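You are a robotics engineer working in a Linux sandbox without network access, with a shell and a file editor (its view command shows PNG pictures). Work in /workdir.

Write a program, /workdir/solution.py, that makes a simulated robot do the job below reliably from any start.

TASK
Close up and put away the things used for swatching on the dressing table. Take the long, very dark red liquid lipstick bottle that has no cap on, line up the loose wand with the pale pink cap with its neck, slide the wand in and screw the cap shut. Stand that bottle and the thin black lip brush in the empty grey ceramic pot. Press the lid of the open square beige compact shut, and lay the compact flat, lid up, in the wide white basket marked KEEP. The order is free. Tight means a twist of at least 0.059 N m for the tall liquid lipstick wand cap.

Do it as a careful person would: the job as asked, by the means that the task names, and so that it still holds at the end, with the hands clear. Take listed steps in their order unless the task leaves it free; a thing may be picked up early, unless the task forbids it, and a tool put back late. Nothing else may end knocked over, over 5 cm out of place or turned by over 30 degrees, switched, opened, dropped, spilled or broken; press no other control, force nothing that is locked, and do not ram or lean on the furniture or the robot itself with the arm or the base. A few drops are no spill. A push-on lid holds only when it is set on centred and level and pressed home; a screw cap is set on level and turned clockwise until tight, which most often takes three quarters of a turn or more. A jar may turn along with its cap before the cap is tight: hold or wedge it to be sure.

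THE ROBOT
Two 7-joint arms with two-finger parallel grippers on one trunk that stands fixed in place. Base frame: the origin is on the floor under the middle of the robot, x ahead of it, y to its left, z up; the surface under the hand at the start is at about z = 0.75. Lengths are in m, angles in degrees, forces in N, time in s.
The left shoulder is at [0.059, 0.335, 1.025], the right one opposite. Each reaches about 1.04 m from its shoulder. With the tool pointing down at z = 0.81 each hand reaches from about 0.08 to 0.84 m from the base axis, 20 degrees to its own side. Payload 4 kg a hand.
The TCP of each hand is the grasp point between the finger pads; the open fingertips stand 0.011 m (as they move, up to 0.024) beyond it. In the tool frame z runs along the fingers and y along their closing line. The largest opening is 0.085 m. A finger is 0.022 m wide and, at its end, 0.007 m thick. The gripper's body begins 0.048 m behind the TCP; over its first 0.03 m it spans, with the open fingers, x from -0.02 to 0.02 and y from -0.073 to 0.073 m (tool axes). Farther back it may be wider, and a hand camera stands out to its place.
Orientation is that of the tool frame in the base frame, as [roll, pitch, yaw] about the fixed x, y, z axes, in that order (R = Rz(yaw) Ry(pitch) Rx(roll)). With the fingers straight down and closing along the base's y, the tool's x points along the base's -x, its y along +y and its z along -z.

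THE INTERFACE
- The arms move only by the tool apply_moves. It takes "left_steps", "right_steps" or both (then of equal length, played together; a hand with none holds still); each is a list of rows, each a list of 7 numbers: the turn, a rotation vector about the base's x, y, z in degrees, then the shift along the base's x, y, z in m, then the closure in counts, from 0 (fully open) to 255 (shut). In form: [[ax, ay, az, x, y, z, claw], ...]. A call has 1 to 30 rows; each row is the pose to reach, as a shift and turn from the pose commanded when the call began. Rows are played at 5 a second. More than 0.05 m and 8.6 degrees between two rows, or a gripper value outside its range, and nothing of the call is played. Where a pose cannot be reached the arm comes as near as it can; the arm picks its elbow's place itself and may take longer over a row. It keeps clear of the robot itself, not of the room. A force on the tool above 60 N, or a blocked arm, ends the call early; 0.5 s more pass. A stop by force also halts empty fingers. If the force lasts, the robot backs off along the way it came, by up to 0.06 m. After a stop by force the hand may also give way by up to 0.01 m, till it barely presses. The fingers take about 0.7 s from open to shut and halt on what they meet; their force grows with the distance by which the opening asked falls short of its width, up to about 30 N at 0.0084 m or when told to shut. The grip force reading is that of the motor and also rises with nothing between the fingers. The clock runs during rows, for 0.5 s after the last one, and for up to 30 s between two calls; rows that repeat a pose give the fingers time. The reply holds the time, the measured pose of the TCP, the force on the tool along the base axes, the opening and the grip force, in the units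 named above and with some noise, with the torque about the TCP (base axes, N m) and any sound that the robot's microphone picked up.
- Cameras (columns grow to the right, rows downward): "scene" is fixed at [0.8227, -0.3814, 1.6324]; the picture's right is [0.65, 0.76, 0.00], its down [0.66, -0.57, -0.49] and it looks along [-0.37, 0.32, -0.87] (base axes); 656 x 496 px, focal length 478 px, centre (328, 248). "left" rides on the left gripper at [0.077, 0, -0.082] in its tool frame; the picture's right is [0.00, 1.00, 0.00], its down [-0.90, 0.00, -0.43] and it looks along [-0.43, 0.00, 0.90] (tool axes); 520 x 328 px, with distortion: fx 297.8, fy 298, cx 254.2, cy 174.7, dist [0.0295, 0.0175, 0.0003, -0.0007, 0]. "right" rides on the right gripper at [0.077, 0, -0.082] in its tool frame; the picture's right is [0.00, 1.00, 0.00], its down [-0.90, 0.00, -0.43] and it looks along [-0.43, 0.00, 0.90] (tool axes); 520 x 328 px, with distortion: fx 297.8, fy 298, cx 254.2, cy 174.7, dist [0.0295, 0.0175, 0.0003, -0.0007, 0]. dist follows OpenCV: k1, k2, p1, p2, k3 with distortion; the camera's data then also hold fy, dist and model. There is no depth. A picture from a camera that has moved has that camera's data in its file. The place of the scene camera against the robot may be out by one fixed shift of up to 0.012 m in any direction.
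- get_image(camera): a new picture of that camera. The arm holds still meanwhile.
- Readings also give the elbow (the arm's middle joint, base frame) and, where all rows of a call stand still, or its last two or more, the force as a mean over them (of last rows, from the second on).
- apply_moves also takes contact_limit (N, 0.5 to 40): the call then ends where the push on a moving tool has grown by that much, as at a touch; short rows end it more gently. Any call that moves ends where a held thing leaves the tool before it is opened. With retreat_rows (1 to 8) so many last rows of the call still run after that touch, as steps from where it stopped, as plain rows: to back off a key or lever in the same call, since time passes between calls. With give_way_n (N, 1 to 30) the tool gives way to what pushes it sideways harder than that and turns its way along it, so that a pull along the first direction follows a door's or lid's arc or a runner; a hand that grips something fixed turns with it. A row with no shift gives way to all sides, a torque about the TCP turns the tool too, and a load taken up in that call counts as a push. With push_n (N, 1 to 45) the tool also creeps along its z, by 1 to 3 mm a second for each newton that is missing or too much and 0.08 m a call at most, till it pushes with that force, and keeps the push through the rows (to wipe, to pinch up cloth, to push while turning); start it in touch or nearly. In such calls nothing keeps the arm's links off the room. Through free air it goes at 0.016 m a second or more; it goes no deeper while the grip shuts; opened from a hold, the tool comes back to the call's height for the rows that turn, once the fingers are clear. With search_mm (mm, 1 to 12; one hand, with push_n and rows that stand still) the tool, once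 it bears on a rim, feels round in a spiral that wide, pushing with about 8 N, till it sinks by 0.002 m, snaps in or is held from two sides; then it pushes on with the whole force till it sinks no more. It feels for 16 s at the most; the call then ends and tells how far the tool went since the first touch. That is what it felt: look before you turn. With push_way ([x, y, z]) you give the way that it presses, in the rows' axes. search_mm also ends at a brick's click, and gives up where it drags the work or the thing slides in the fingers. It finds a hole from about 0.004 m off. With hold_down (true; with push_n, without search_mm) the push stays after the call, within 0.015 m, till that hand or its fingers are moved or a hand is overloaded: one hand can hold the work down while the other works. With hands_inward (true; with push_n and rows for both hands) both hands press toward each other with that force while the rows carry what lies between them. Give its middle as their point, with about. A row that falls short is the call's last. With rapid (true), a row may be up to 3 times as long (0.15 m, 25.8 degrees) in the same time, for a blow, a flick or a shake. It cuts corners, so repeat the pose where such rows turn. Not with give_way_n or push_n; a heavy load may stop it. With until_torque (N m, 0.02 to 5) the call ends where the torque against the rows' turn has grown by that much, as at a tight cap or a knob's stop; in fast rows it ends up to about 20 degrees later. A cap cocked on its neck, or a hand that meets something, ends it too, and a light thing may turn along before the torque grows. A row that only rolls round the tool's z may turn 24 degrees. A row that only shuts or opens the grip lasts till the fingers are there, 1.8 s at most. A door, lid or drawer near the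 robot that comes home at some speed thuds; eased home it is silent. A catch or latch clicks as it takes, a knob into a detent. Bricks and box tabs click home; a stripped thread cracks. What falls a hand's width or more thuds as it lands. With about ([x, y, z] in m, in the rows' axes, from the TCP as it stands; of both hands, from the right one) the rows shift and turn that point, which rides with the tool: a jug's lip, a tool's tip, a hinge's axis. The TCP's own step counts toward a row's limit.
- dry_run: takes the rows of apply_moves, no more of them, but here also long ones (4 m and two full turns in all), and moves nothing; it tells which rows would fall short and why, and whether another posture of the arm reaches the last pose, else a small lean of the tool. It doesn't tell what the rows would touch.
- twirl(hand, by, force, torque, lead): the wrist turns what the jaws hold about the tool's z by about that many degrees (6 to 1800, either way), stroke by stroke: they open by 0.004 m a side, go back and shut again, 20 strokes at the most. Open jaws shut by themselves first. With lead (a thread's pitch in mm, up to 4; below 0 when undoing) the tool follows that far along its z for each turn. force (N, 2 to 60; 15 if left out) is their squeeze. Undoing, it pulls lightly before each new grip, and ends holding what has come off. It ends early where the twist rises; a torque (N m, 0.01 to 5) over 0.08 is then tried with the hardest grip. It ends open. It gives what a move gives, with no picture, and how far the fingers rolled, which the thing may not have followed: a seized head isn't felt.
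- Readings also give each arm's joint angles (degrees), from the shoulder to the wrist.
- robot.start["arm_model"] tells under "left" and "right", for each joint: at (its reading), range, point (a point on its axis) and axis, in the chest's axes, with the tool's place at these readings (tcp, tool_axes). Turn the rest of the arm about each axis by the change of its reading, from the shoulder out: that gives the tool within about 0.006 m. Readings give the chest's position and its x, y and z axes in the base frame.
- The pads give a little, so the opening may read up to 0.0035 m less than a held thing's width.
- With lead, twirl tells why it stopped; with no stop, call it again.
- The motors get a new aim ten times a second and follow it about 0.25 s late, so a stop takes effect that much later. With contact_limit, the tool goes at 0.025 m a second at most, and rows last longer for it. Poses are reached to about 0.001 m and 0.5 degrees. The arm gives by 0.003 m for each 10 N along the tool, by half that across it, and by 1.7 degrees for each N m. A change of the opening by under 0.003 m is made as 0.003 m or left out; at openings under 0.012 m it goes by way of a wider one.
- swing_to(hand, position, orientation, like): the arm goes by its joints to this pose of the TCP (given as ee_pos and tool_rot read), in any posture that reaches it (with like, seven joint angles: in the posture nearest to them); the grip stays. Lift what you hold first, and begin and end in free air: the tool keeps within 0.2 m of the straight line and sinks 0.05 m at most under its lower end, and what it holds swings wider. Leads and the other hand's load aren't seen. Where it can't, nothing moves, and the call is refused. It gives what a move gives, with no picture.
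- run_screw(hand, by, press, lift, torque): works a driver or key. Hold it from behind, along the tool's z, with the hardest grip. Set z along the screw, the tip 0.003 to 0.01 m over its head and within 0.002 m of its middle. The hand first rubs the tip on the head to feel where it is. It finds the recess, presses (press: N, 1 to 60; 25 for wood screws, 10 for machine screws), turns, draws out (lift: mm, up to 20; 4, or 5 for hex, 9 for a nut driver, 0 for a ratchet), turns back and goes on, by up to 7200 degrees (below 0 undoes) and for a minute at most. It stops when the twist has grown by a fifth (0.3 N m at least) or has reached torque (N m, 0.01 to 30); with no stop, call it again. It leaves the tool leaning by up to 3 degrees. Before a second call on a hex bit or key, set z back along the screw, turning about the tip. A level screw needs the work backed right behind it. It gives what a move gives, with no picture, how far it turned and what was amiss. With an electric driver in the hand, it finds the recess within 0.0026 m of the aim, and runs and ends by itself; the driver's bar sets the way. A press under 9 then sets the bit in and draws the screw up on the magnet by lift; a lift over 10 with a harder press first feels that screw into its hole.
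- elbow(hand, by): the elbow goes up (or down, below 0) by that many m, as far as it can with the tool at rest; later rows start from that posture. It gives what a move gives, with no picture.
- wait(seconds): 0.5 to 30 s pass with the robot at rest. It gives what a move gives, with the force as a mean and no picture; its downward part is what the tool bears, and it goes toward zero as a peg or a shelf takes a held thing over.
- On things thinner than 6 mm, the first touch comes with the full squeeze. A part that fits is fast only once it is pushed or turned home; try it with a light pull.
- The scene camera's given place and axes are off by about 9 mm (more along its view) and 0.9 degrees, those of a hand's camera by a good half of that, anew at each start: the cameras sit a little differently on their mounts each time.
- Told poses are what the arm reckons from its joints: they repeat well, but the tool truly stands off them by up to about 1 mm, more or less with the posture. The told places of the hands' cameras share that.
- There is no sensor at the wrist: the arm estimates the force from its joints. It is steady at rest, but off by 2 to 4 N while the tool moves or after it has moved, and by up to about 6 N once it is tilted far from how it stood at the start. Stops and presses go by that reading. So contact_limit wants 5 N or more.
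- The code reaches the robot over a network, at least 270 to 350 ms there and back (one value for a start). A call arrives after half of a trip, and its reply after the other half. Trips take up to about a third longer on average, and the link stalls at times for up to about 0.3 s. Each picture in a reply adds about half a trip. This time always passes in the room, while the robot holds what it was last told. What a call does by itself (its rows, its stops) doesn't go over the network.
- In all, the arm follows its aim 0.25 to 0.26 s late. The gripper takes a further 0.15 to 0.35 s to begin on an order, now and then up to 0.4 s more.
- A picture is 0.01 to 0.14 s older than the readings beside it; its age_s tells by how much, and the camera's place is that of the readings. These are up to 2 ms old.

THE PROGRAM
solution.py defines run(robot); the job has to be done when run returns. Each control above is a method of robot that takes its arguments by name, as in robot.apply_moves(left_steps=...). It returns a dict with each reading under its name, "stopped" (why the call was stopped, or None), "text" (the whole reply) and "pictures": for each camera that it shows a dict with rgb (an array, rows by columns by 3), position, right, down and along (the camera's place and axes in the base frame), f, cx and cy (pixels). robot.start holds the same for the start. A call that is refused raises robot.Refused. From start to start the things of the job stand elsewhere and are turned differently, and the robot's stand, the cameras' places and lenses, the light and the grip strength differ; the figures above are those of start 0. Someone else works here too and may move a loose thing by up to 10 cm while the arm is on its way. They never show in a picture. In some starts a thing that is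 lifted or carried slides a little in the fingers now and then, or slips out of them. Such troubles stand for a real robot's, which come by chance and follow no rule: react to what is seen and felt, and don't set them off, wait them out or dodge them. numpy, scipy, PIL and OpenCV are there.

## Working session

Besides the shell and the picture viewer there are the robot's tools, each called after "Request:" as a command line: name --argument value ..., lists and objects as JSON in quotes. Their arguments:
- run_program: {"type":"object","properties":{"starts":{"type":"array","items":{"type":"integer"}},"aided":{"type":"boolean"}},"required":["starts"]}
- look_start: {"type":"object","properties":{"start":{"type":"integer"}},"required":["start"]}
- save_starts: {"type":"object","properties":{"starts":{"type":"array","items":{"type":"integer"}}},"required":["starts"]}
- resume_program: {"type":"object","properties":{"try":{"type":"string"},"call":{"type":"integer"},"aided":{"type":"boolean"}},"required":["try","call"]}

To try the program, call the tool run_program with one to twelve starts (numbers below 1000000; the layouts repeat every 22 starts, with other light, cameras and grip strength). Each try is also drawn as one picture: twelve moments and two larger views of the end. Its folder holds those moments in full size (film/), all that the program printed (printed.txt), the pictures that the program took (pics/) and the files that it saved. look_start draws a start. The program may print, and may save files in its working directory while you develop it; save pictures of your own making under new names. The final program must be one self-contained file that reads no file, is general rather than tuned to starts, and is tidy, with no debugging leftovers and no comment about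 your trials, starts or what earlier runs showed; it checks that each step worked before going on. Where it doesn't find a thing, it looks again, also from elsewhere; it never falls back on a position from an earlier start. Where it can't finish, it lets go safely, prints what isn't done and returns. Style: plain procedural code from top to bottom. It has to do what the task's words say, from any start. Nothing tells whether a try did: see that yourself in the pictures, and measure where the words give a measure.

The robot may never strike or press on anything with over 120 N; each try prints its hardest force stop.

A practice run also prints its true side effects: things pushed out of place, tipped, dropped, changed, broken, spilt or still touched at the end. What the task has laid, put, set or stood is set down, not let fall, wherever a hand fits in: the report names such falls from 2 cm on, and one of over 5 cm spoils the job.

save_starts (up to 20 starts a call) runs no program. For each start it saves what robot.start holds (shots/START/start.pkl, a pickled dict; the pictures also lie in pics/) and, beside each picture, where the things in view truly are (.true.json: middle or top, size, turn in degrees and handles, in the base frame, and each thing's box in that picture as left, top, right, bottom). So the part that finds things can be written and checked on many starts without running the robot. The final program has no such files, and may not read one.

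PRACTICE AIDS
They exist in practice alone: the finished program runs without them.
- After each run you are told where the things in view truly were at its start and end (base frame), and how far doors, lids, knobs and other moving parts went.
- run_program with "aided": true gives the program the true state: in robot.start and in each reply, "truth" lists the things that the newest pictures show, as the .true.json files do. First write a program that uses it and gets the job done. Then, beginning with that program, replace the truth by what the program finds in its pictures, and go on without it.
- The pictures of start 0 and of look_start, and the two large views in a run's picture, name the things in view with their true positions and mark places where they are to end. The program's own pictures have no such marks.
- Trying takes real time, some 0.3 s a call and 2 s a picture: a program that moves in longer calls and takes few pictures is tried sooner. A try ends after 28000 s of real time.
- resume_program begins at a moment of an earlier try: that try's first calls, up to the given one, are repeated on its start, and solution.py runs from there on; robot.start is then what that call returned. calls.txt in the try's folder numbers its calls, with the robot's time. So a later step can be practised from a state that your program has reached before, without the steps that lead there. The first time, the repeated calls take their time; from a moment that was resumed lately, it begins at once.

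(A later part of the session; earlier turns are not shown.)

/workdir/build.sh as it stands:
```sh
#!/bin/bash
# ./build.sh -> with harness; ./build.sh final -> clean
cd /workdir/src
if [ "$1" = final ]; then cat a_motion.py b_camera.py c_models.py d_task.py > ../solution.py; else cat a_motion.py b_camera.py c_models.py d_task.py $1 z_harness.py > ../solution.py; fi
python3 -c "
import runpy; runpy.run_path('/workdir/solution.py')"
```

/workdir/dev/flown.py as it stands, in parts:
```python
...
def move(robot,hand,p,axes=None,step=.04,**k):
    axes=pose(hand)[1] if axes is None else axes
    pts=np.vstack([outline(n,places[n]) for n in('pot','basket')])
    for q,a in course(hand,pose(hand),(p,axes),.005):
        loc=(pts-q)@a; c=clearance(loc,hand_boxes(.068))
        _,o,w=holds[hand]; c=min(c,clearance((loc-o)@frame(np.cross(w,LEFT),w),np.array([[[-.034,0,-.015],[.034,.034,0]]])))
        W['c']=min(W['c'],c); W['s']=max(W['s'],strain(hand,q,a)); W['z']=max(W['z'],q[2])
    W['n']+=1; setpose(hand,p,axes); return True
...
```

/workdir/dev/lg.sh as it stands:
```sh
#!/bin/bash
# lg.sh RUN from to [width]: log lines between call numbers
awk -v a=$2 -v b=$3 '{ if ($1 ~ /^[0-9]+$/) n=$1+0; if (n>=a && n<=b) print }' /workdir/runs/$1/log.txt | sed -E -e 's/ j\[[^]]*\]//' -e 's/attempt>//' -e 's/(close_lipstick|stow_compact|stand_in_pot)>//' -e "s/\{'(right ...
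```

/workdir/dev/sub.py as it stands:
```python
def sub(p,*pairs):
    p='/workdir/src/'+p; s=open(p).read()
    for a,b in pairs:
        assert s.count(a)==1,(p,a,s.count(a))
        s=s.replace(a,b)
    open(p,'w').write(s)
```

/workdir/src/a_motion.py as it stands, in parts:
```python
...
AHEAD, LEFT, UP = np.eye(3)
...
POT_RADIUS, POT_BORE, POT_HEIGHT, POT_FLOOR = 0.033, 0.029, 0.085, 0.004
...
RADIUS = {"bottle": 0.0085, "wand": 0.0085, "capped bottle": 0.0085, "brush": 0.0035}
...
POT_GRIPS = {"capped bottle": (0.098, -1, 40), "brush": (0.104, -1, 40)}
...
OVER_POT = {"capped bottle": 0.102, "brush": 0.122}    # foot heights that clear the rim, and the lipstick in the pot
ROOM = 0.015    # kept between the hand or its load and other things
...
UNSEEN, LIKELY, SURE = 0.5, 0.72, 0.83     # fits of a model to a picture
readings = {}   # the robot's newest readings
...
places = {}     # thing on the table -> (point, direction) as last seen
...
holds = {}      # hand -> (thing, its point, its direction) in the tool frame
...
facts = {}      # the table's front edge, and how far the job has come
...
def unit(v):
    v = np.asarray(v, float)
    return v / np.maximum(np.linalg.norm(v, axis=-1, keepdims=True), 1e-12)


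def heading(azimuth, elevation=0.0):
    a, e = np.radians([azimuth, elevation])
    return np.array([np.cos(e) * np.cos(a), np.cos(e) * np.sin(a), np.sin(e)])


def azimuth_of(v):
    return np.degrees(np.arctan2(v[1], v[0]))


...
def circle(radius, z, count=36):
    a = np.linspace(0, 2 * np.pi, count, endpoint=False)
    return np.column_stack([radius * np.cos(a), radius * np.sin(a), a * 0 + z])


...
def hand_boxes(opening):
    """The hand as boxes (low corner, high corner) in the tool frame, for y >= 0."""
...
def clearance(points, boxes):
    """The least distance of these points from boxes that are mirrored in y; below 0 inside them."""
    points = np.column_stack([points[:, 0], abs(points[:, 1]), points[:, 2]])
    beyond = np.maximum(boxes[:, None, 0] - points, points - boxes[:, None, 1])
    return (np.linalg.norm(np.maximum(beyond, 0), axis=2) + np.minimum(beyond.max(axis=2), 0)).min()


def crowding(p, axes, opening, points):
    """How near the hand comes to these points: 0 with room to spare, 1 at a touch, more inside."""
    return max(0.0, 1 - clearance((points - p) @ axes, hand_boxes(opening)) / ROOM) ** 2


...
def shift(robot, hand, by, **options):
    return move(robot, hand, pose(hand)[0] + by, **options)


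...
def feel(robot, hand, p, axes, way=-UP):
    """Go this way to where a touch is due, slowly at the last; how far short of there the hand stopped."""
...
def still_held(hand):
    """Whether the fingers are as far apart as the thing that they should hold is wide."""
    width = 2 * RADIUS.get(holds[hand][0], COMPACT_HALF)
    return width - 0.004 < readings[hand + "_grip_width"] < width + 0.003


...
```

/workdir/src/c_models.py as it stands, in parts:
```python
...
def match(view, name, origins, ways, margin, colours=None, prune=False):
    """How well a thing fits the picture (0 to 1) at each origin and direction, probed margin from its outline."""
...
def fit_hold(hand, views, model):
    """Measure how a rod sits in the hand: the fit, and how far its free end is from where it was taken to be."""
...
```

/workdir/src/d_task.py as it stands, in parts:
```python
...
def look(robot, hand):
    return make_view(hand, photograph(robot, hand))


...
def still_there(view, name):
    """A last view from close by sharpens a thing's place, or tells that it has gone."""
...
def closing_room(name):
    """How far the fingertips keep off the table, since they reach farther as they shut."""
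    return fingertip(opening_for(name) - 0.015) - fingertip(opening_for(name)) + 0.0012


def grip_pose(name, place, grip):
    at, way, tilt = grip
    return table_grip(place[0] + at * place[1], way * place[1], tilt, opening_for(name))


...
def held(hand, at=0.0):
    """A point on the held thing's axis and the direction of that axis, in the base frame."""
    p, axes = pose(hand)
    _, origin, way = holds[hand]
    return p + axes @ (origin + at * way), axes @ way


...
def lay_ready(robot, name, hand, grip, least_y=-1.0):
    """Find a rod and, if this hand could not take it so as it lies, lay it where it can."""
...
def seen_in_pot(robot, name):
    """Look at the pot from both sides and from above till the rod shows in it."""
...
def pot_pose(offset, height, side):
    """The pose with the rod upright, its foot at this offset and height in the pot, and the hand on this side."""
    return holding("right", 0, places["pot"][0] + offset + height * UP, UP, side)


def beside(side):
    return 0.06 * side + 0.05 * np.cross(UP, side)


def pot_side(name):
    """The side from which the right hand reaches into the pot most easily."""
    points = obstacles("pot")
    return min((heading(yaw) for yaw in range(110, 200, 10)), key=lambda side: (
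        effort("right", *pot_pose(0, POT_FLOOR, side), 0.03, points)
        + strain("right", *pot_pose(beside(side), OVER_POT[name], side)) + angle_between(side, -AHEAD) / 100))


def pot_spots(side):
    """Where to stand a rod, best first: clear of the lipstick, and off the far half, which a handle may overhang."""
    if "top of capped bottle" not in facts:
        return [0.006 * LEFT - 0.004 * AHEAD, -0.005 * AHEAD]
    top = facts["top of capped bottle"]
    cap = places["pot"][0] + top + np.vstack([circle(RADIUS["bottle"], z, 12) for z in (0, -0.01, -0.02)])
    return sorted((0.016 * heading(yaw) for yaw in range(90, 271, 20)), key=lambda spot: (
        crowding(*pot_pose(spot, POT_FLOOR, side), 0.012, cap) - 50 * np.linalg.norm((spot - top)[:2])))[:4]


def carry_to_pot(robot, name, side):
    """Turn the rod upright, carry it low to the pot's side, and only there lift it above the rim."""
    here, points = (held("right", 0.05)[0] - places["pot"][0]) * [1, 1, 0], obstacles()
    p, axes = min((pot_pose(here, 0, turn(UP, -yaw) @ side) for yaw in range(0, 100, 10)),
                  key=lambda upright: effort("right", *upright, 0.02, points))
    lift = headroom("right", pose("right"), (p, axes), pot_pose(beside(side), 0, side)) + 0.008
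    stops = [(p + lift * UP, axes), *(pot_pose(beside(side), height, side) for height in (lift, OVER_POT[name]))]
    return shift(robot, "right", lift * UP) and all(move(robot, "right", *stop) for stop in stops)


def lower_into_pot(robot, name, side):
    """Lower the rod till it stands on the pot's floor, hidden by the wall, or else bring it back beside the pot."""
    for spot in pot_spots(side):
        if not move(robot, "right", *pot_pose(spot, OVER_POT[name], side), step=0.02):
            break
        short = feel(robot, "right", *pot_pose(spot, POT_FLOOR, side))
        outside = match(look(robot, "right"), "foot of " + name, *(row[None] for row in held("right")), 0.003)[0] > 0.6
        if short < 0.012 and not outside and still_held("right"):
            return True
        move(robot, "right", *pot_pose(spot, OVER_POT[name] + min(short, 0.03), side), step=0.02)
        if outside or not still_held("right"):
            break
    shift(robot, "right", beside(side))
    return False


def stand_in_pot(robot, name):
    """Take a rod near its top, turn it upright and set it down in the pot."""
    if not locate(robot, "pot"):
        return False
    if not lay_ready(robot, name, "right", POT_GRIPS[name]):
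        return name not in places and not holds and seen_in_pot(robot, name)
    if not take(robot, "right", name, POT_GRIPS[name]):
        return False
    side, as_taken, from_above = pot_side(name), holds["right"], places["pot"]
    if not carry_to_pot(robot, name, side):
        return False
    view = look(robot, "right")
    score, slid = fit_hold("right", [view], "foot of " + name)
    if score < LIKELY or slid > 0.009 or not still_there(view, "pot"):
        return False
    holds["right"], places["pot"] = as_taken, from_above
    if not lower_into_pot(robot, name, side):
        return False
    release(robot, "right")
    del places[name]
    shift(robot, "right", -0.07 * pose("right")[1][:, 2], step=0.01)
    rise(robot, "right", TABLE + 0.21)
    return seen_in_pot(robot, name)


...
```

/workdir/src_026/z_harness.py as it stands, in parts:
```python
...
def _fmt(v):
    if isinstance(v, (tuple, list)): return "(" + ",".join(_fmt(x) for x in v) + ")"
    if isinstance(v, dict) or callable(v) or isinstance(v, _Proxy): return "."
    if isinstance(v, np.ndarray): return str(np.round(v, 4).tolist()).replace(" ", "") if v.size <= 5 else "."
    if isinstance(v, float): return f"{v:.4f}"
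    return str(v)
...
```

View /workdir/dev/m.png

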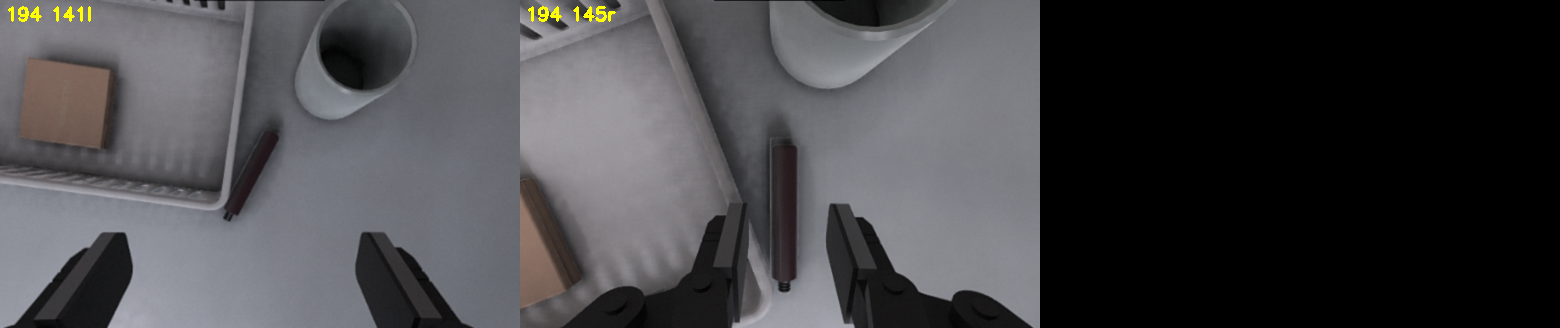

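```bash
cd /workdir/dev && ./lg.sh 032_start170 372 392 250 | grep -E "pot\(|bot\(|fit_hold|find_in_pot|INJ|PIC"; echo ...; ./lg.sh 032_start170 418 456 270
```

```text
380 PIC right take 
390 PIC right look>photograph brush((.546,-.298,.947),36.0,4)
 = fit_hold (right,(.),foot of brush) -> (.9720,.0087) ([.0673,-.0069,.0927],[-.7363,.0524,-.6746]) err[.0,-.1,.3]
391 t830 r lower_into_pot p[.5901,-.263,.9837] F[-.5,1.3,-2.2] w.0/20.5 STOP:INJ brush lower_into_pot brush((.605,-.229,.753),-36.0,90)
...
418 t882 r lay_ready>lay_aside>lay>release>set_fingers p[.4409,-.2639,.7758] F[-1.1,1.4,-.8] w.018/.0 brush((.462,-.3,.753),30.0,90)
419 t884 r lay_ready>lay_aside>lay p[.4411,-.2638,.8355] F[.8,.7,-2.4] w.018/.1 
 = lay (.,right,([.499,-.3641,.7535],[-.5,.866,.0])) -> True 
 = lay_ready (.,brush,right,(.1040,-1,40)) -> True 
420 t885 r take>travel>rise p[.4411,-.2644,.8799] F[.7,1.2,-3.6] w.0221/.1 
421 t890 r take>travel p[.4421,-.2652,.8801] F[.0,.8,-1.3] w.0221/.0 
422 t892 r take>travel p[.4424,-.2663,.88] F[.5,1.1,-2.4] w.0221/.2 
423 t894 r take>travel p[.4421,-.2669,.8358] F[-.2,.2,-1.2] w.0221/.0 
424 PIC right take 
 = fit_near (.,brush,([.4981,-.364,.7535],[-.497,.8678,.0])) -> (.9975,([.4996,-.3649,.7535],[-.4937,.8696,.0]))
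 = still_there (.,brush) -> True 
425 t896 r take p[.4439,-.2667,.8055] F[-.6,.0,-.9] w.0221/.2 
426 t898 r take>feel p[.4443,-.2672,.7848] F[.0,.9,-.6] w.0221/.1 
427 t900 r take>feel p[.4441,-.2661,.7757] F[-.6,.9,-.9] w.0221/.0 STOP:F7 
 = feel (.,right,[.4441,-.2671,.7755],.) -> .0002 
428 t901 r take p[.4442,-.2678,.7766] F[-.3,1.6,-2.5] w.0221/.1 
429 t903 r take>set_fingers p[.4442,-.2677,.7766] F[-.4,1.7,-2.5] w.0065/25.0 brush((.462,-.3,.753),30.0,89)
 = take (.,right,brush,(.1040,-1,40)) -> True 
430 t904 r carry_to_pot p[.4442,-.2684,.8002] F[-.6,1.1,-3.6] w.0065/24.4 brush((.463,-.3,.777),30.0,89)
431 t909 r carry_to_pot><genexpr> p[.4497,-.3138,.8833] F[-1.1,.0,-3.8] w.0065/24.1 brush((.464,-.332,.846),-116.0,12)
432 t910 r carry_to_pot><genexpr> p[.4637,-.3011,.8842] F[-1.1,-.9,-2.4] w.0065/24.9 brush((.475,-.321,.847),-107.0,0)
433 t913 r carry_to_pot><genexpr> p[.5262,-.2841,.8852] F[.2,-.4,-3.5] w.0065/24.8 brush((.546,-.296,.849),-76.0,0)
434 t915 r carry_to_pot><genexpr> p[.5269,-.2837,.9844] F[.5,.7,-4.9] w.0065/24.8 brush((.547,-.295,.948),-77.0,0)
435 PIC right look>photograph brush((.548,-.295,.947),-76.0,0)
 = fit_hold (right,(.),foot of brush) -> (1.0000,.0055) ([.0668,.0019,.0865],[-.7672,-.0131,-.6413]) err[-.5,.4,4.5]
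 = fit_near (.,pot,([.6238,-.2822,.75],[.9841,-.1778,.0])) -> (.8532,([.6293,-.2827,.75],[.9801,-.1987,.0]))
 = still_there (.,pot) -> True 
436 t918 r lower_into_pot p[.5901,-.2626,.9834] F[-.2,.2,-3.4] w.0065/24.3 brush((.611,-.274,.947),-77.0,1)
437 t919 r lower_into_pot>feel p[.5897,-.2631,.9704] F[1.5,1.2,-2.3] w.0065/24.3 STOP:F5 bot((.616,-.276,.8),-80.0,3) wand((.615,-.276,.814),-172.0,3) brush((.608,-.274,.934),-77.0,3)
438 t921 r lower_into_pot>feel p[.5899,-.2634,.9699] F[.5,.6,-2.6] w.0065/24.5 STOP:F2 bot((.629,-.286,.801),-80.0,13) wand((.631,-.288,.814),-171.0,13) brush((.603,-.271,.935),-77.0,16) pot((.626,-.284,.792),-102.0,0)
 = feel (.,right,[.5899,-.2627,.8659],.) -> .1040 
439 PIC right lower_into_pot bot((.631,-.29,.8),-80.0,19) wand((.634,-.293,.813),-170.0,19)
 = outside foot of brush .3005
440 t923 r lower_into_pot p[.5895,-.2624,1.0139] F[.7,.8,-5.3] w.0065/24.6 brush((.602,-.27,.979),-78.0,17)
441 t925 r lower_into_pot p[.6036,-.287,.9844] F[.5,.6,-3.0] w.0065/24.3 brush((.616,-.294,.949),-77.0,16)
442 t928 r lower_into_pot>feel p[.6036,-.287,.9405] F[1.3,.3,-3.4] w.0065/24.4 STOP:stopped in row 11 (right hand): the force on the tool change bot((.631,-.274,.801),-77.0,12) wand((.634,-.272,.814),-170.0,12) brush((.613,-.293,.907),-78.0,24) pot((.629,-.283,.792),-10
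443 t932 r lower_into_pot>feel p[.6035,-.2862,.8899] F[-.3,1.0,-3.3] w.0065/24.0 STOP:stopped in row 13 (right hand): the force on the tool change bot((.636,-.273,.801),-77.0,15) wand((.639,-.271,.813),-170.0,15) brush((.608,-.289,.86),-79.0,36) pot((.63,-.283,.792),-10
 = feel (.,right,[.6037,-.2867,.8659],.) -> .0240 
444 PIC right lower_into_pot 
 = outside foot of brush .5822
445 t935 r lower_into_pot p[.6044,-.287,1.0085] F[.0,.1,-4.7] w.0065/24.1 brush((.609,-.29,.978),-79.0,36)
446 t937 r lower_into_pot p[.5983,-.2857,.983] F[.8,.3,-1.7] w.0065/23.6 brush((.603,-.288,.953),-78.0,36)
447 t942 r lower_into_pot>feel p[.598,-.2864,.8756] F[.0,.0,-.3] w.0065/23.9 bot((.637,-.272,.801),-77.0,15) wand((.64,-.271,.813),-171.0,15) brush((.603,-.289,.845),-79.0,37) pot((.632,-.283,.793),-102.0,0)
448 t945 r lower_into_pot>feel p[.5983,-.2855,.8589] F[-.5,-1.0,1.7] w.0065/24.4 bot((.647,-.27,.801),-78.0,15) wand((.65,-.268,.813),-172.0,15) brush((.603,-.288,.829),-78.0,36) pot((.641,-.28,.792),-103.0,0)
 = feel (.,right,[.5983,-.2857,.8659],.) -> -.0070 
449 PIC right lower_into_pot 
 = outside foot of brush .6090
450 t948 r lower_into_pot p[.5987,-.2854,.9759] F[.5,1.6,-5.1] w.0065/23.9 brush((.603,-.288,.946),-79.0,36)
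451 t950 r lower_into_pot p[.5218,-.2984,.976] F[2.4,1.1,-2.6] w.0065/24.3 brush((.527,-.301,.946),-78.0,36)
 = lower_into_pot (.,brush,[-.866,.5,.0]) -> False 
 = stand_in_pot (.,brush) -> False 
 = free_place (brush,.) -> ([.462,-.226,.7535],[-.0,-1.0,.0]) 
452 t951 r free_hands>lay_aside>lay>carry><genexpr> p[.5218,-.2989,.9905] F[.6,.1,-4.5] w.0065/23.8 brush((.527,-.301,.96),-79.0,36)
453 t956 r free_hands>lay_aside>lay>carry><genexpr> p[.4621,-.3385,.7916] F[1.7,1.0,1.1] w.0065/24.7 brush((.462,-.306,.782),158.0,115)
454 t957 r free_hands>lay_aside>lay>feel p[.4621,-.3373,.7864] F[.3,.9,3.0] w.0065/24.3 brush((.462,-.304,.773),163.0,108)
455 t959 r free_hands>lay_aside>lay>feel p[.4614,-.3379,.7759] F[1.7,1.0,2.2] w.0065/24.7 STOP:F8 brush((.462,-.303,.754),179.0,91)
 = feel (.,right,[.462,-.3379,.7766],.) -> -.0007 
456 t960 r free_hands>lay_aside>lay p[.4612,-.3378,.7767] F[1.7,.3,.8] w.0065/24.4 brush((.462,-.303,.755),179.0,91)
```

```bash
cd /workdir/dev && ./lg.sh 032_start170 335 372 220 | grep -E "pot\(|bot\(|find_in_pot|PIC"; ./lg.sh 032_start170 392 418 220 | grep -E "pot\(|bot\(|find_in_pot"; cd ..; echo; for f in runs/02[4-9]*/log.txt runs/032*/log.txt; do n=$(grep -c "outside foot of brush" $f); m=$(grep -c "= lower_into_pot (.,brush" $f); [ $n -gt $m ] && echo $f $n $m; done; grep -l "outside foot of brush" runs/02[4-9]*/log.txt runs/032*/log.txt | wc -l
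```

```text
338 t724 r take>set_fingers p[.512,-.4829,.7775] F[.6,.7,-.5] w.0168/25.0 bot((.519,-.426,.759),174.0,90) wand((.517,-.439,.759),174.0,90)
339 t725 r carry_to_pot p[.5115,-.4822,.7995] F[1.0,.1,-2.7] w.0168/25.1 bot((.518,-.425,.78),174.0,90) wand((.517,-.438,.781),173.0,90)
340 t729 r carry_to_pot><genexpr> p[.513,-.4094,.8805] F[.1,.3,-3.5] w.0168/24.6 bot((.519,-.428,.822),-120.0,1) wand((.519,-.428,.835),148.0,1)
341 t732 r carry_to_pot><genexpr> p[.5298,-.2855,.8793] F[1.6,-.5,-4.4] w.0168/24.8 bot((.546,-.296,.821),-80.0,1) wand((.546,-.296,.834),-172.0,1)
342 t734 r carry_to_pot><genexpr> p[.5302,-.2866,.9576] F[.4,1.3,-3.8] w.0168/25.8 bot((.546,-.297,.899),-80.0,1) wand((.547,-.297,.912),-172.0,1)
343 PIC right look>photograph 
344 t736 r lower_into_pot p[.6029,-.2665,.9579] F[-.6,.4,-2.8] w.0168/25.0 bot((.619,-.276,.9),-80.0,1) wand((.619,-.276,.913),-172.0,1)
345 t741 r lower_into_pot>feel p[.6036,-.2662,.8692] F[1.5,.8,-1.1] w.0168/24.5 bot((.62,-.277,.811),-80.0,1) wand((.62,-.276,.824),-172.0,1)
346 t743 r lower_into_pot>feel p[.6032,-.2672,.858] F[.7,1.3,-.9] w.0168/24.6 STOP:F9 bot((.619,-.277,.8),-80.0,1) wand((.619,-.277,.813),-172.0,1)
347 PIC right lower_into_pot 
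348 t745 r release>set_fingers p[.6031,-.2671,.858] F[.9,1.3,-1.9] w.0281/.0 bot((.618,-.277,.8),-80.0,0) wand((.618,-.277,.813),-172.0,0)
353 PIC right seen_in_pot>look_down 
 = find_in_pot (.,capped bottle) -> (.9489,[-.0059,.0046,.1064]) 
357 PIC right LOC 
360 PIC left lay_ready>LOC 
364 PIC right lay_ready>take 

runs/024_start143/log.txt 2 1
runs/032_start170/log.txt 4 3
29
```

```bash
cd /workdir/dev && cat > spots.py <<'E'
import numpy as np,re,glob,collections
exec(''.join(open(f'/workdir/src/{f}.py').read() for f in('a_motion','b_camera','c_models','d_task')))
readings['chest position']=[0,0,1.025]; places['pot']=(np.array([.65,-.2,.75]),AHEAD)
pl=(np.array([.5,-.3,.7535]),LEFT); p,a=grip_pose('brush',pl,POT_GRIPS['brush']); p=p+closing_room('brush')*UP
holds['right']=('brush',(pl[0]-p)@a*[1,0,1],unit(pl[1]@a*[1,0,1]))
for top in ([-.0059,.0046,.1064],[-.004,.009,.11],[-.003,.006,.11],[0,0,.11],[-.008,.011,.11]):
    top=np.array(top); facts['top of capped bottle']=top
    cap = places["pot"][0] + top + np.vstack([circle(RADIUS["bottle"], z, 12) for z in (0, -0.01, -0.02)])
    for sd in (130,150,160,170,180):
        side=heading(sd)
        print(top[:2]*1000,sd,' '.join(f"{y}:{np.linalg.norm((.016*heading(y)-top)[:2])*1000:.0f}/{clearance((cap-pot_pose(.016*heading(y),POT_FLOOR,side)[0])@pot_pose(0,0,side)[1],hand_boxes(.012))*1000:.0f}" for y in range(90,271,20)),'->',[round(azimuth_of(s))%360 for s in pot_spots(side)])
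E
python3 spots.py; cd ..; grep -h "= lower_into_pot (.,brush" runs/02[4-9]*/log.txt runs/032*/log.txt | sed -E 's/.*brush,//' | sort | uniq -c
```

```text
[-5.9  4.6] 130 90:13/-3 110:10/-0 130:9/2 150:9/1 170:10/-3 190:12/-3 210:15/-3 230:17/-3 250:20/-3 270:21/-3 -> [130, 270, 150, 110]
[-5.9  4.6] 150 90:13/-3 110:10/-3 130:9/0 150:9/1 170:10/-1 190:12/-3 210:15/-3 230:17/-3 250:20/-3 270:21/-4 -> [150, 270, 130, 250]
[-5.9  4.6] 160 90:13/-3 110:10/-2 130:9/-1 150:9/2 170:10/0 190:12/-1 210:15/-2 230:17/-3 250:20/-4 270:21/-4 -> [150, 170, 270, 190]
[-5.9  4.6] 170 90:13/-3 110:10/-2 130:9/-2 150:9/2 170:10/1 190:12/0 210:15/-2 230:17/-2 250:20/-3 270:21/-3 -> [170, 190, 150, 270]
[-5.9  4.6] 180 90:13/-3 110:10/-4 130:9/-2 150:9/1 170:10/2 190:12/1 210:15/-0 230:17/-1 250:20/-2 270:21/-2 -> [270, 190, 170, 250]
[-4.  9.] 130 90:8/-4 110:6/-1 130:7/-1 150:10/-3 170:13/-4 190:17/-4 210:20/-4 230:22/-4 250:24/-5 270:25/-2 -> [270, 250, 230, 210]
[-4.  9.] 150 90:8/-2 110:6/-3 130:7/1 150:10/-1 170:13/-2 190:17/-2 210:20/-2 230:22/-1 250:24/-3 270:25/-6 -> [230, 250, 210, 190]
[-4.  9.] 160 90:8/-3 110:6/-2 130:7/0 150:10/0 170:13/-1 190:17/-2 210:20/-1 230:22/-0 250:24/0 270:25/-4 -> [250, 230, 210, 270]
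[-4.  9.] 170 90:8/-3 110:6/-3 130:7/-1 150:10/0 170:13/0 190:17/-0 210:20/-1 230:22/0 250:24/2 270:25/-2 -> [250, 230, 270, 210]
[-4.  9.] 180 90:8/-3 110:6/-4 130:7/-2 150:10/1 170:13/1 190:17/1 210:20/1 230:22/0 250:24/2 270:25/1 -> [270, 250, 230, 210]
[-3.  6.] 130 90:10/-2 110:9/-1 130:10/1 150:11/-1 170:13/-2 190:15/-3 210:18/-3 230:20/-3 250:21/-7 270:22/-4 -> [130, 270, 230, 150]
[-3.  6.] 150 90:10/-4 110:9/-1 130:10/0 150:11/1 170:13/-0 190:15/-1 210:18/-2 230:20/-3 250:21/-3 270:22/-6 -> [150, 250, 170, 210]
[-3.  6.] 160 90:10/-3 110:9/-3 130:10/-0 150:11/2 170:13/1 190:15/-0 210:18/-1 230:20/-2 250:21/-2 270:22/-3 -> [150, 250, 230, 210]
[-3.  6.] 170 90:10/-2 110:9/-4 130:10/-0 150:11/2 170:13/2 190:15/1 210:18/0 230:20/-0 250:21/-1 270:22/-1 -> [230, 250, 270, 210]
[-3.  6.] 180 90:10/-4 110:9/-3 130:10/-1 150:11/1 170:13/3 190:15/2 210:18/1 230:20/0 250:21/-0 270:22/-0 -> [270, 170, 190, 250]
[0. 0.] 130 90:16/2 110:16/5 130:16/6 150:16/4 170:16/2 190:16/-1 210:16/-3 230:16/-3 250:16/-3 270:16/-6 -> [130, 110, 150, 90]
[0. 0.] 150 90:16/-1 110:16/2 130:16/4 150:16/7 170:16/4 190:16/2 210:16/-1 230:16/-2 250:16/-2 270:16/-4 -> [150, 170, 130, 110]
[0. 0.] 160 90:16/-2 110:16/0 130:16/3 150:16/5 170:16/5 190:16/3 210:16/0 230:16/-2 250:16/-3 270:16/-3 -> [150, 170, 190, 130]
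[0. 0.] 170 90:16/-3 110:16/-1 130:16/2 150:16/4 170:16/6 190:16/5 210:16/2 230:16/-1 250:16/-3 270:16/-4 -> [170, 190, 150, 210]
[0. 0.] 180 90:16/-3 110:16/-2 130:16/0 150:16/3 170:16/6 190:16/6 210:16/3 230:16/0 250:16/-2 270:16/-3 -> [170, 190, 150, 210]
[-8. 11.] 130 90:9/-2 110:5/-3 130:3/-1 150:7/-2 170:11/-2 190:16/-2 210:20/-5 230:23/-5 250:26/-3 270:28/-4 -> [270, 250, 190, 230]
[-8. 11.] 150 90:9/-2 110:5/-3 130:3/-1 150:7/-3 170:11/-3 190:16/-2 210:20/-3 230:23/-3 250:26/-5 270:28/-5 -> [230, 270, 210, 250]
[-8. 11.] 160 90:9/-4 110:5/-3 130:3/-1 150:7/-2 170:11/-2 190:16/-3 210:20/-3 230:23/-0 250:26/-3 270:28/-4 -> [230, 250, 270, 210]
[-8. 11.] 170 90:9/-2 110:5/-4 130:3/-1 150:7/-1 170:11/-2 190:16/-2 210:20/-1 230:23/1 250:26/-0 270:28/-2 -> [230, 250, 270, 210]
[-8. 11.] 180 90:9/-3 110:5/-3 130:3/-2 150:7/-1 170:11/-1 190:16/-1 210:20/0 230:23/1 250:26/3 270:28/0 -> [250, 270, 230, 210]
      1 [-0.766,0.6428,0.0]) -> True 
      2 [-0.866,0.5,0.0]) -> False 
      8 [-0.866,0.5,0.0]) -> True 
      2 [-0.9397,0.342,0.0]) -> False 
      9 [-0.9397,0.342,0.0]) -> True 
      1 [-0.9848,0.1736,0.0]) -> False 
     10 [-0.9848,0.1736,0.0]) -> True 
```

```bash
cd /workdir/dev && python3 - <<'E'
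from sub import sub
sub('d_task.py',
('''    return sorted((0.016 * heading(yaw) for yaw in range(90, 271, 20)), key=lambda spot: (
        crowding(*pot_pose(spot, POT_FLOOR, side), 0.012, cap) - 50 * np.linalg.norm((spot - top)[:2])))[:4]
''','''    spots = [0.016 * heading(yaw) for yaw in range(90, 271, 20)]
    return sorted((spot for spot in spots if np.linalg.norm((spot - top)[:2]) > ROOM), key=lambda spot: (
        crowding(*pot_pose(spot, POT_FLOOR, side), 0.012, cap) - 50 * np.linalg.norm((spot - top)[:2])))[:4]
'''),
('''    """Turn the rod upright, carry it low to the pot's side, and only there lift it above the rim."""
''','''    """Turn the rod upright and carry it low to the pot's side."""
'''),
('''    stops = [(p + lift * UP, axes), *(pot_pose(beside(side), height, side) for height in (lift, OVER_POT[name]))]
    return shift(robot, "right", lift * UP) and all(move(robot, "right", *stop) for stop in stops)
''','''    stops = [(p + lift * UP, axes), pot_pose(beside(side), lift, side)]
    return shift(robot, "right", lift * UP) and all(move(robot, "right", *stop) for stop in stops)


def poise(robot, name, side):
    """Hold the rod beside the pot, higher than the rim, and see that neither of them has shifted."""
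    as_taken, from_above = holds["right"], places["pot"]
    if not still_held("right") or not move(robot, "right", *pot_pose(beside(side), OVER_POT[name], side)):
        return False
    view = look(robot, "right")
    score, slid = fit_hold("right", [view], "foot of " + name)
    if score < LIKELY or slid > 0.009 or not still_there(view, "pot"):
        return False
    holds["right"], places["pot"] = as_taken, from_above
    return True
'''),
('''        if not move(robot, "right", *pot_pose(spot, OVER_POT[name], side), step=0.02):
            break
        short = feel(robot, "right", *pot_pose(spot, POT_FLOOR, side))
        outside = match(look(robot, "right"), "foot of " + name, *(row[None] for row in held("right")), 0.003)[0] > 0.6
        if short < 0.012 and not outside and still_held("right"):
            return True
        move(robot, "right", *pot_pose(spot, OVER_POT[name] + min(short, 0.03), side), step=0.02)
        if outside or not still_held("right"):
            break
    shift(robot, "right", beside(side))
    return False
''','''        if not poise(robot, name, side):
            break
        if move(robot, "right", *pot_pose(spot, OVER_POT[name], side), step=0.02):
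            short = feel(robot, "right", *pot_pose(spot, POT_FLOOR, side))
            shows = match(look(robot, "right"), "foot of " + name, *(row[None] for row in held("right")), 0.003)[0]
            if short < 0.012 and shows < 0.6 and still_held("right"):
                return True
            move(robot, "right", *pot_pose(spot, OVER_POT[name] + min(short, 0.03), side), step=0.02)
        shift(robot, "right", beside(side))
    return False
'''),
('''    if not lay_ready(robot, name, "right", POT_GRIPS[name]):
''','''    if "top of capped bottle" in facts:
        seen_in_pot(robot, "capped bottle")
    if not lay_ready(robot, name, "right", POT_GRIPS[name]):
'''),
('''    side, as_taken, from_above = pot_side(name), holds["right"], places["pot"]
    if not carry_to_pot(robot, name, side):
        return False
    view = look(robot, "right")
    score, slid = fit_hold("right", [view], "foot of " + name)
    if score < LIKELY or slid > 0.009 or not still_there(view, "pot"):
        return False
    holds["right"], places["pot"] = as_taken, from_above
    if not lower_into_pot(robot, name, side):
        return False
''','''    side = pot_side(name)
    if not carry_to_pot(robot, name, side) or not lower_into_pot(robot, name, side):
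        return False
'''))
E
python3 spots.py | sed -E 's/ 90:.*->/ ->/' | head -15; cd ..; grep -h -B1 "= lower_into_pot (.,brush.*False" runs/02[4-9]*/log.txt runs/032*/log.txt | grep -v lower_into_pot.\( | cut -c1-150; echo; grep -h "fit_hold (right,(.),foot" runs/02[4-9]*/log.txt runs/032*/log.txt | sed -E 's/.*foot of ([a-z ]*)\) -> \(([0-9.]*),([0-9.]*)\).*/\1 \3/' | sort | awk '{k=$1; v=$NF*1000; a[k]=a[k]" "v} END{for(k in a) print k,a[k]}'; ./build.sh; awk 'length>120' src/[a-d]_*.py | wc -l
```

```text
[-5.9  4.6] 130 -> [270, 250, 230]
[-5.9  4.6] 150 -> [270, 250, 230]
[-5.9  4.6] 160 -> [270, 230, 250]
[-5.9  4.6] 170 -> [270, 250, 230]
[-5.9  4.6] 180 -> [270, 250, 230]
[-4.  9.] 130 -> [270, 250, 230, 210]
[-4.  9.] 150 -> [230, 250, 210, 190]
[-4.  9.] 160 -> [250, 230, 210, 270]
[-4.  9.] 170 -> [250, 230, 270, 210]
[-4.  9.] 180 -> [270, 250, 230, 210]
[-3.  6.] 130 -> [270, 230, 210, 190]
[-3.  6.] 150 -> [250, 210, 230, 190]
[-3.  6.] 160 -> [250, 230, 210, 190]
[-3.  6.] 170 -> [230, 250, 270, 210]
[-3.  6.] 180 -> [270, 190, 250, 230]
435 t936  r attempt>stand_in_pot>lower_into_pot p[0.5731,-0.1246,1.015] F[0.2,0.0,0.5] w0.0068/37.0 j[45,18,6,112,73,36,72]   brush((0.596,-0.129,0.97
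--
420 t942  r attempt>stand_in_pot>lower_into_pot p[0.508,-0.2083,1.0138] F[1.2,1.0,2.7] w0.0/24.9 j[63,11,24,125,72,39,62]  
--
392 t832  r attempt>stand_in_pot>lower_into_pot p[0.5129,-0.2756,0.9836] F[2.1,0.0,-2.4] w0.0/20.1 j[91,35,83,128,11,10,116]  
--
451 t950  r attempt>stand_in_pot>lower_into_pot p[0.5218,-0.2984,0.976] F[2.4,1.1,-2.6] w0.0065/24.3 j[32,15,3,128,83,40,49]   brush((0.527,-0.301,0.9
--
408 t850  r attempt>stand_in_pot>lower_into_pot p[0.5007,-0.1866,1.0148] F[-0.3,0.7,3.3] w0.0/24.7 j[64,12,22,123,69,42,63]  

brush  1.7 1.7 1.9 2.3 2.4 2.4 3 3 3.1 3.2 3.3 3.5 3.7 3.8 3.9 3.9 4 4.1 4.1 4.1 4.2 4.3 4.4 4.5 4.7 4.9 5 5 5.3 5.5 5.5 5.5 5.5 8.7
capped  1.3 1.7 1.9 1.9 2.1 2.1 2.2 2.2 2.3 2.3 2.3 2.4 2.7 2.9 3 3.1 3.1 3.2 3.3 3.3 3.6 4.1 4.2 4.2 4.6 5.3 5.3
0
```

```bash
cd /workdir && cat > src/e_bump.py <<'E'


# dev only: aim the brush's first descent at the cap
_pot_spots = pot_spots; _bumped = []
def pot_spots(side):
    r = _pot_spots(side)
    if "top of capped bottle" in facts and not _bumped and round(readings["time"]) % 4:
        _bumped.append(1); r = [facts["top of capped bottle"] * [1, 1, 0] - 0.002 * (round(readings["time"]) % 4) * AHEAD] + r
    log("    = pot_spots", _bumped, _fmt(r)); return r
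E
cat src/{a_motion,b_camera,c_models,d_task,z_harness,e_bump}.py > solution.py && python3 -c "
import runpy; runpy.run_path('/workdir/solution.py')"
```

```text
(no output)
```

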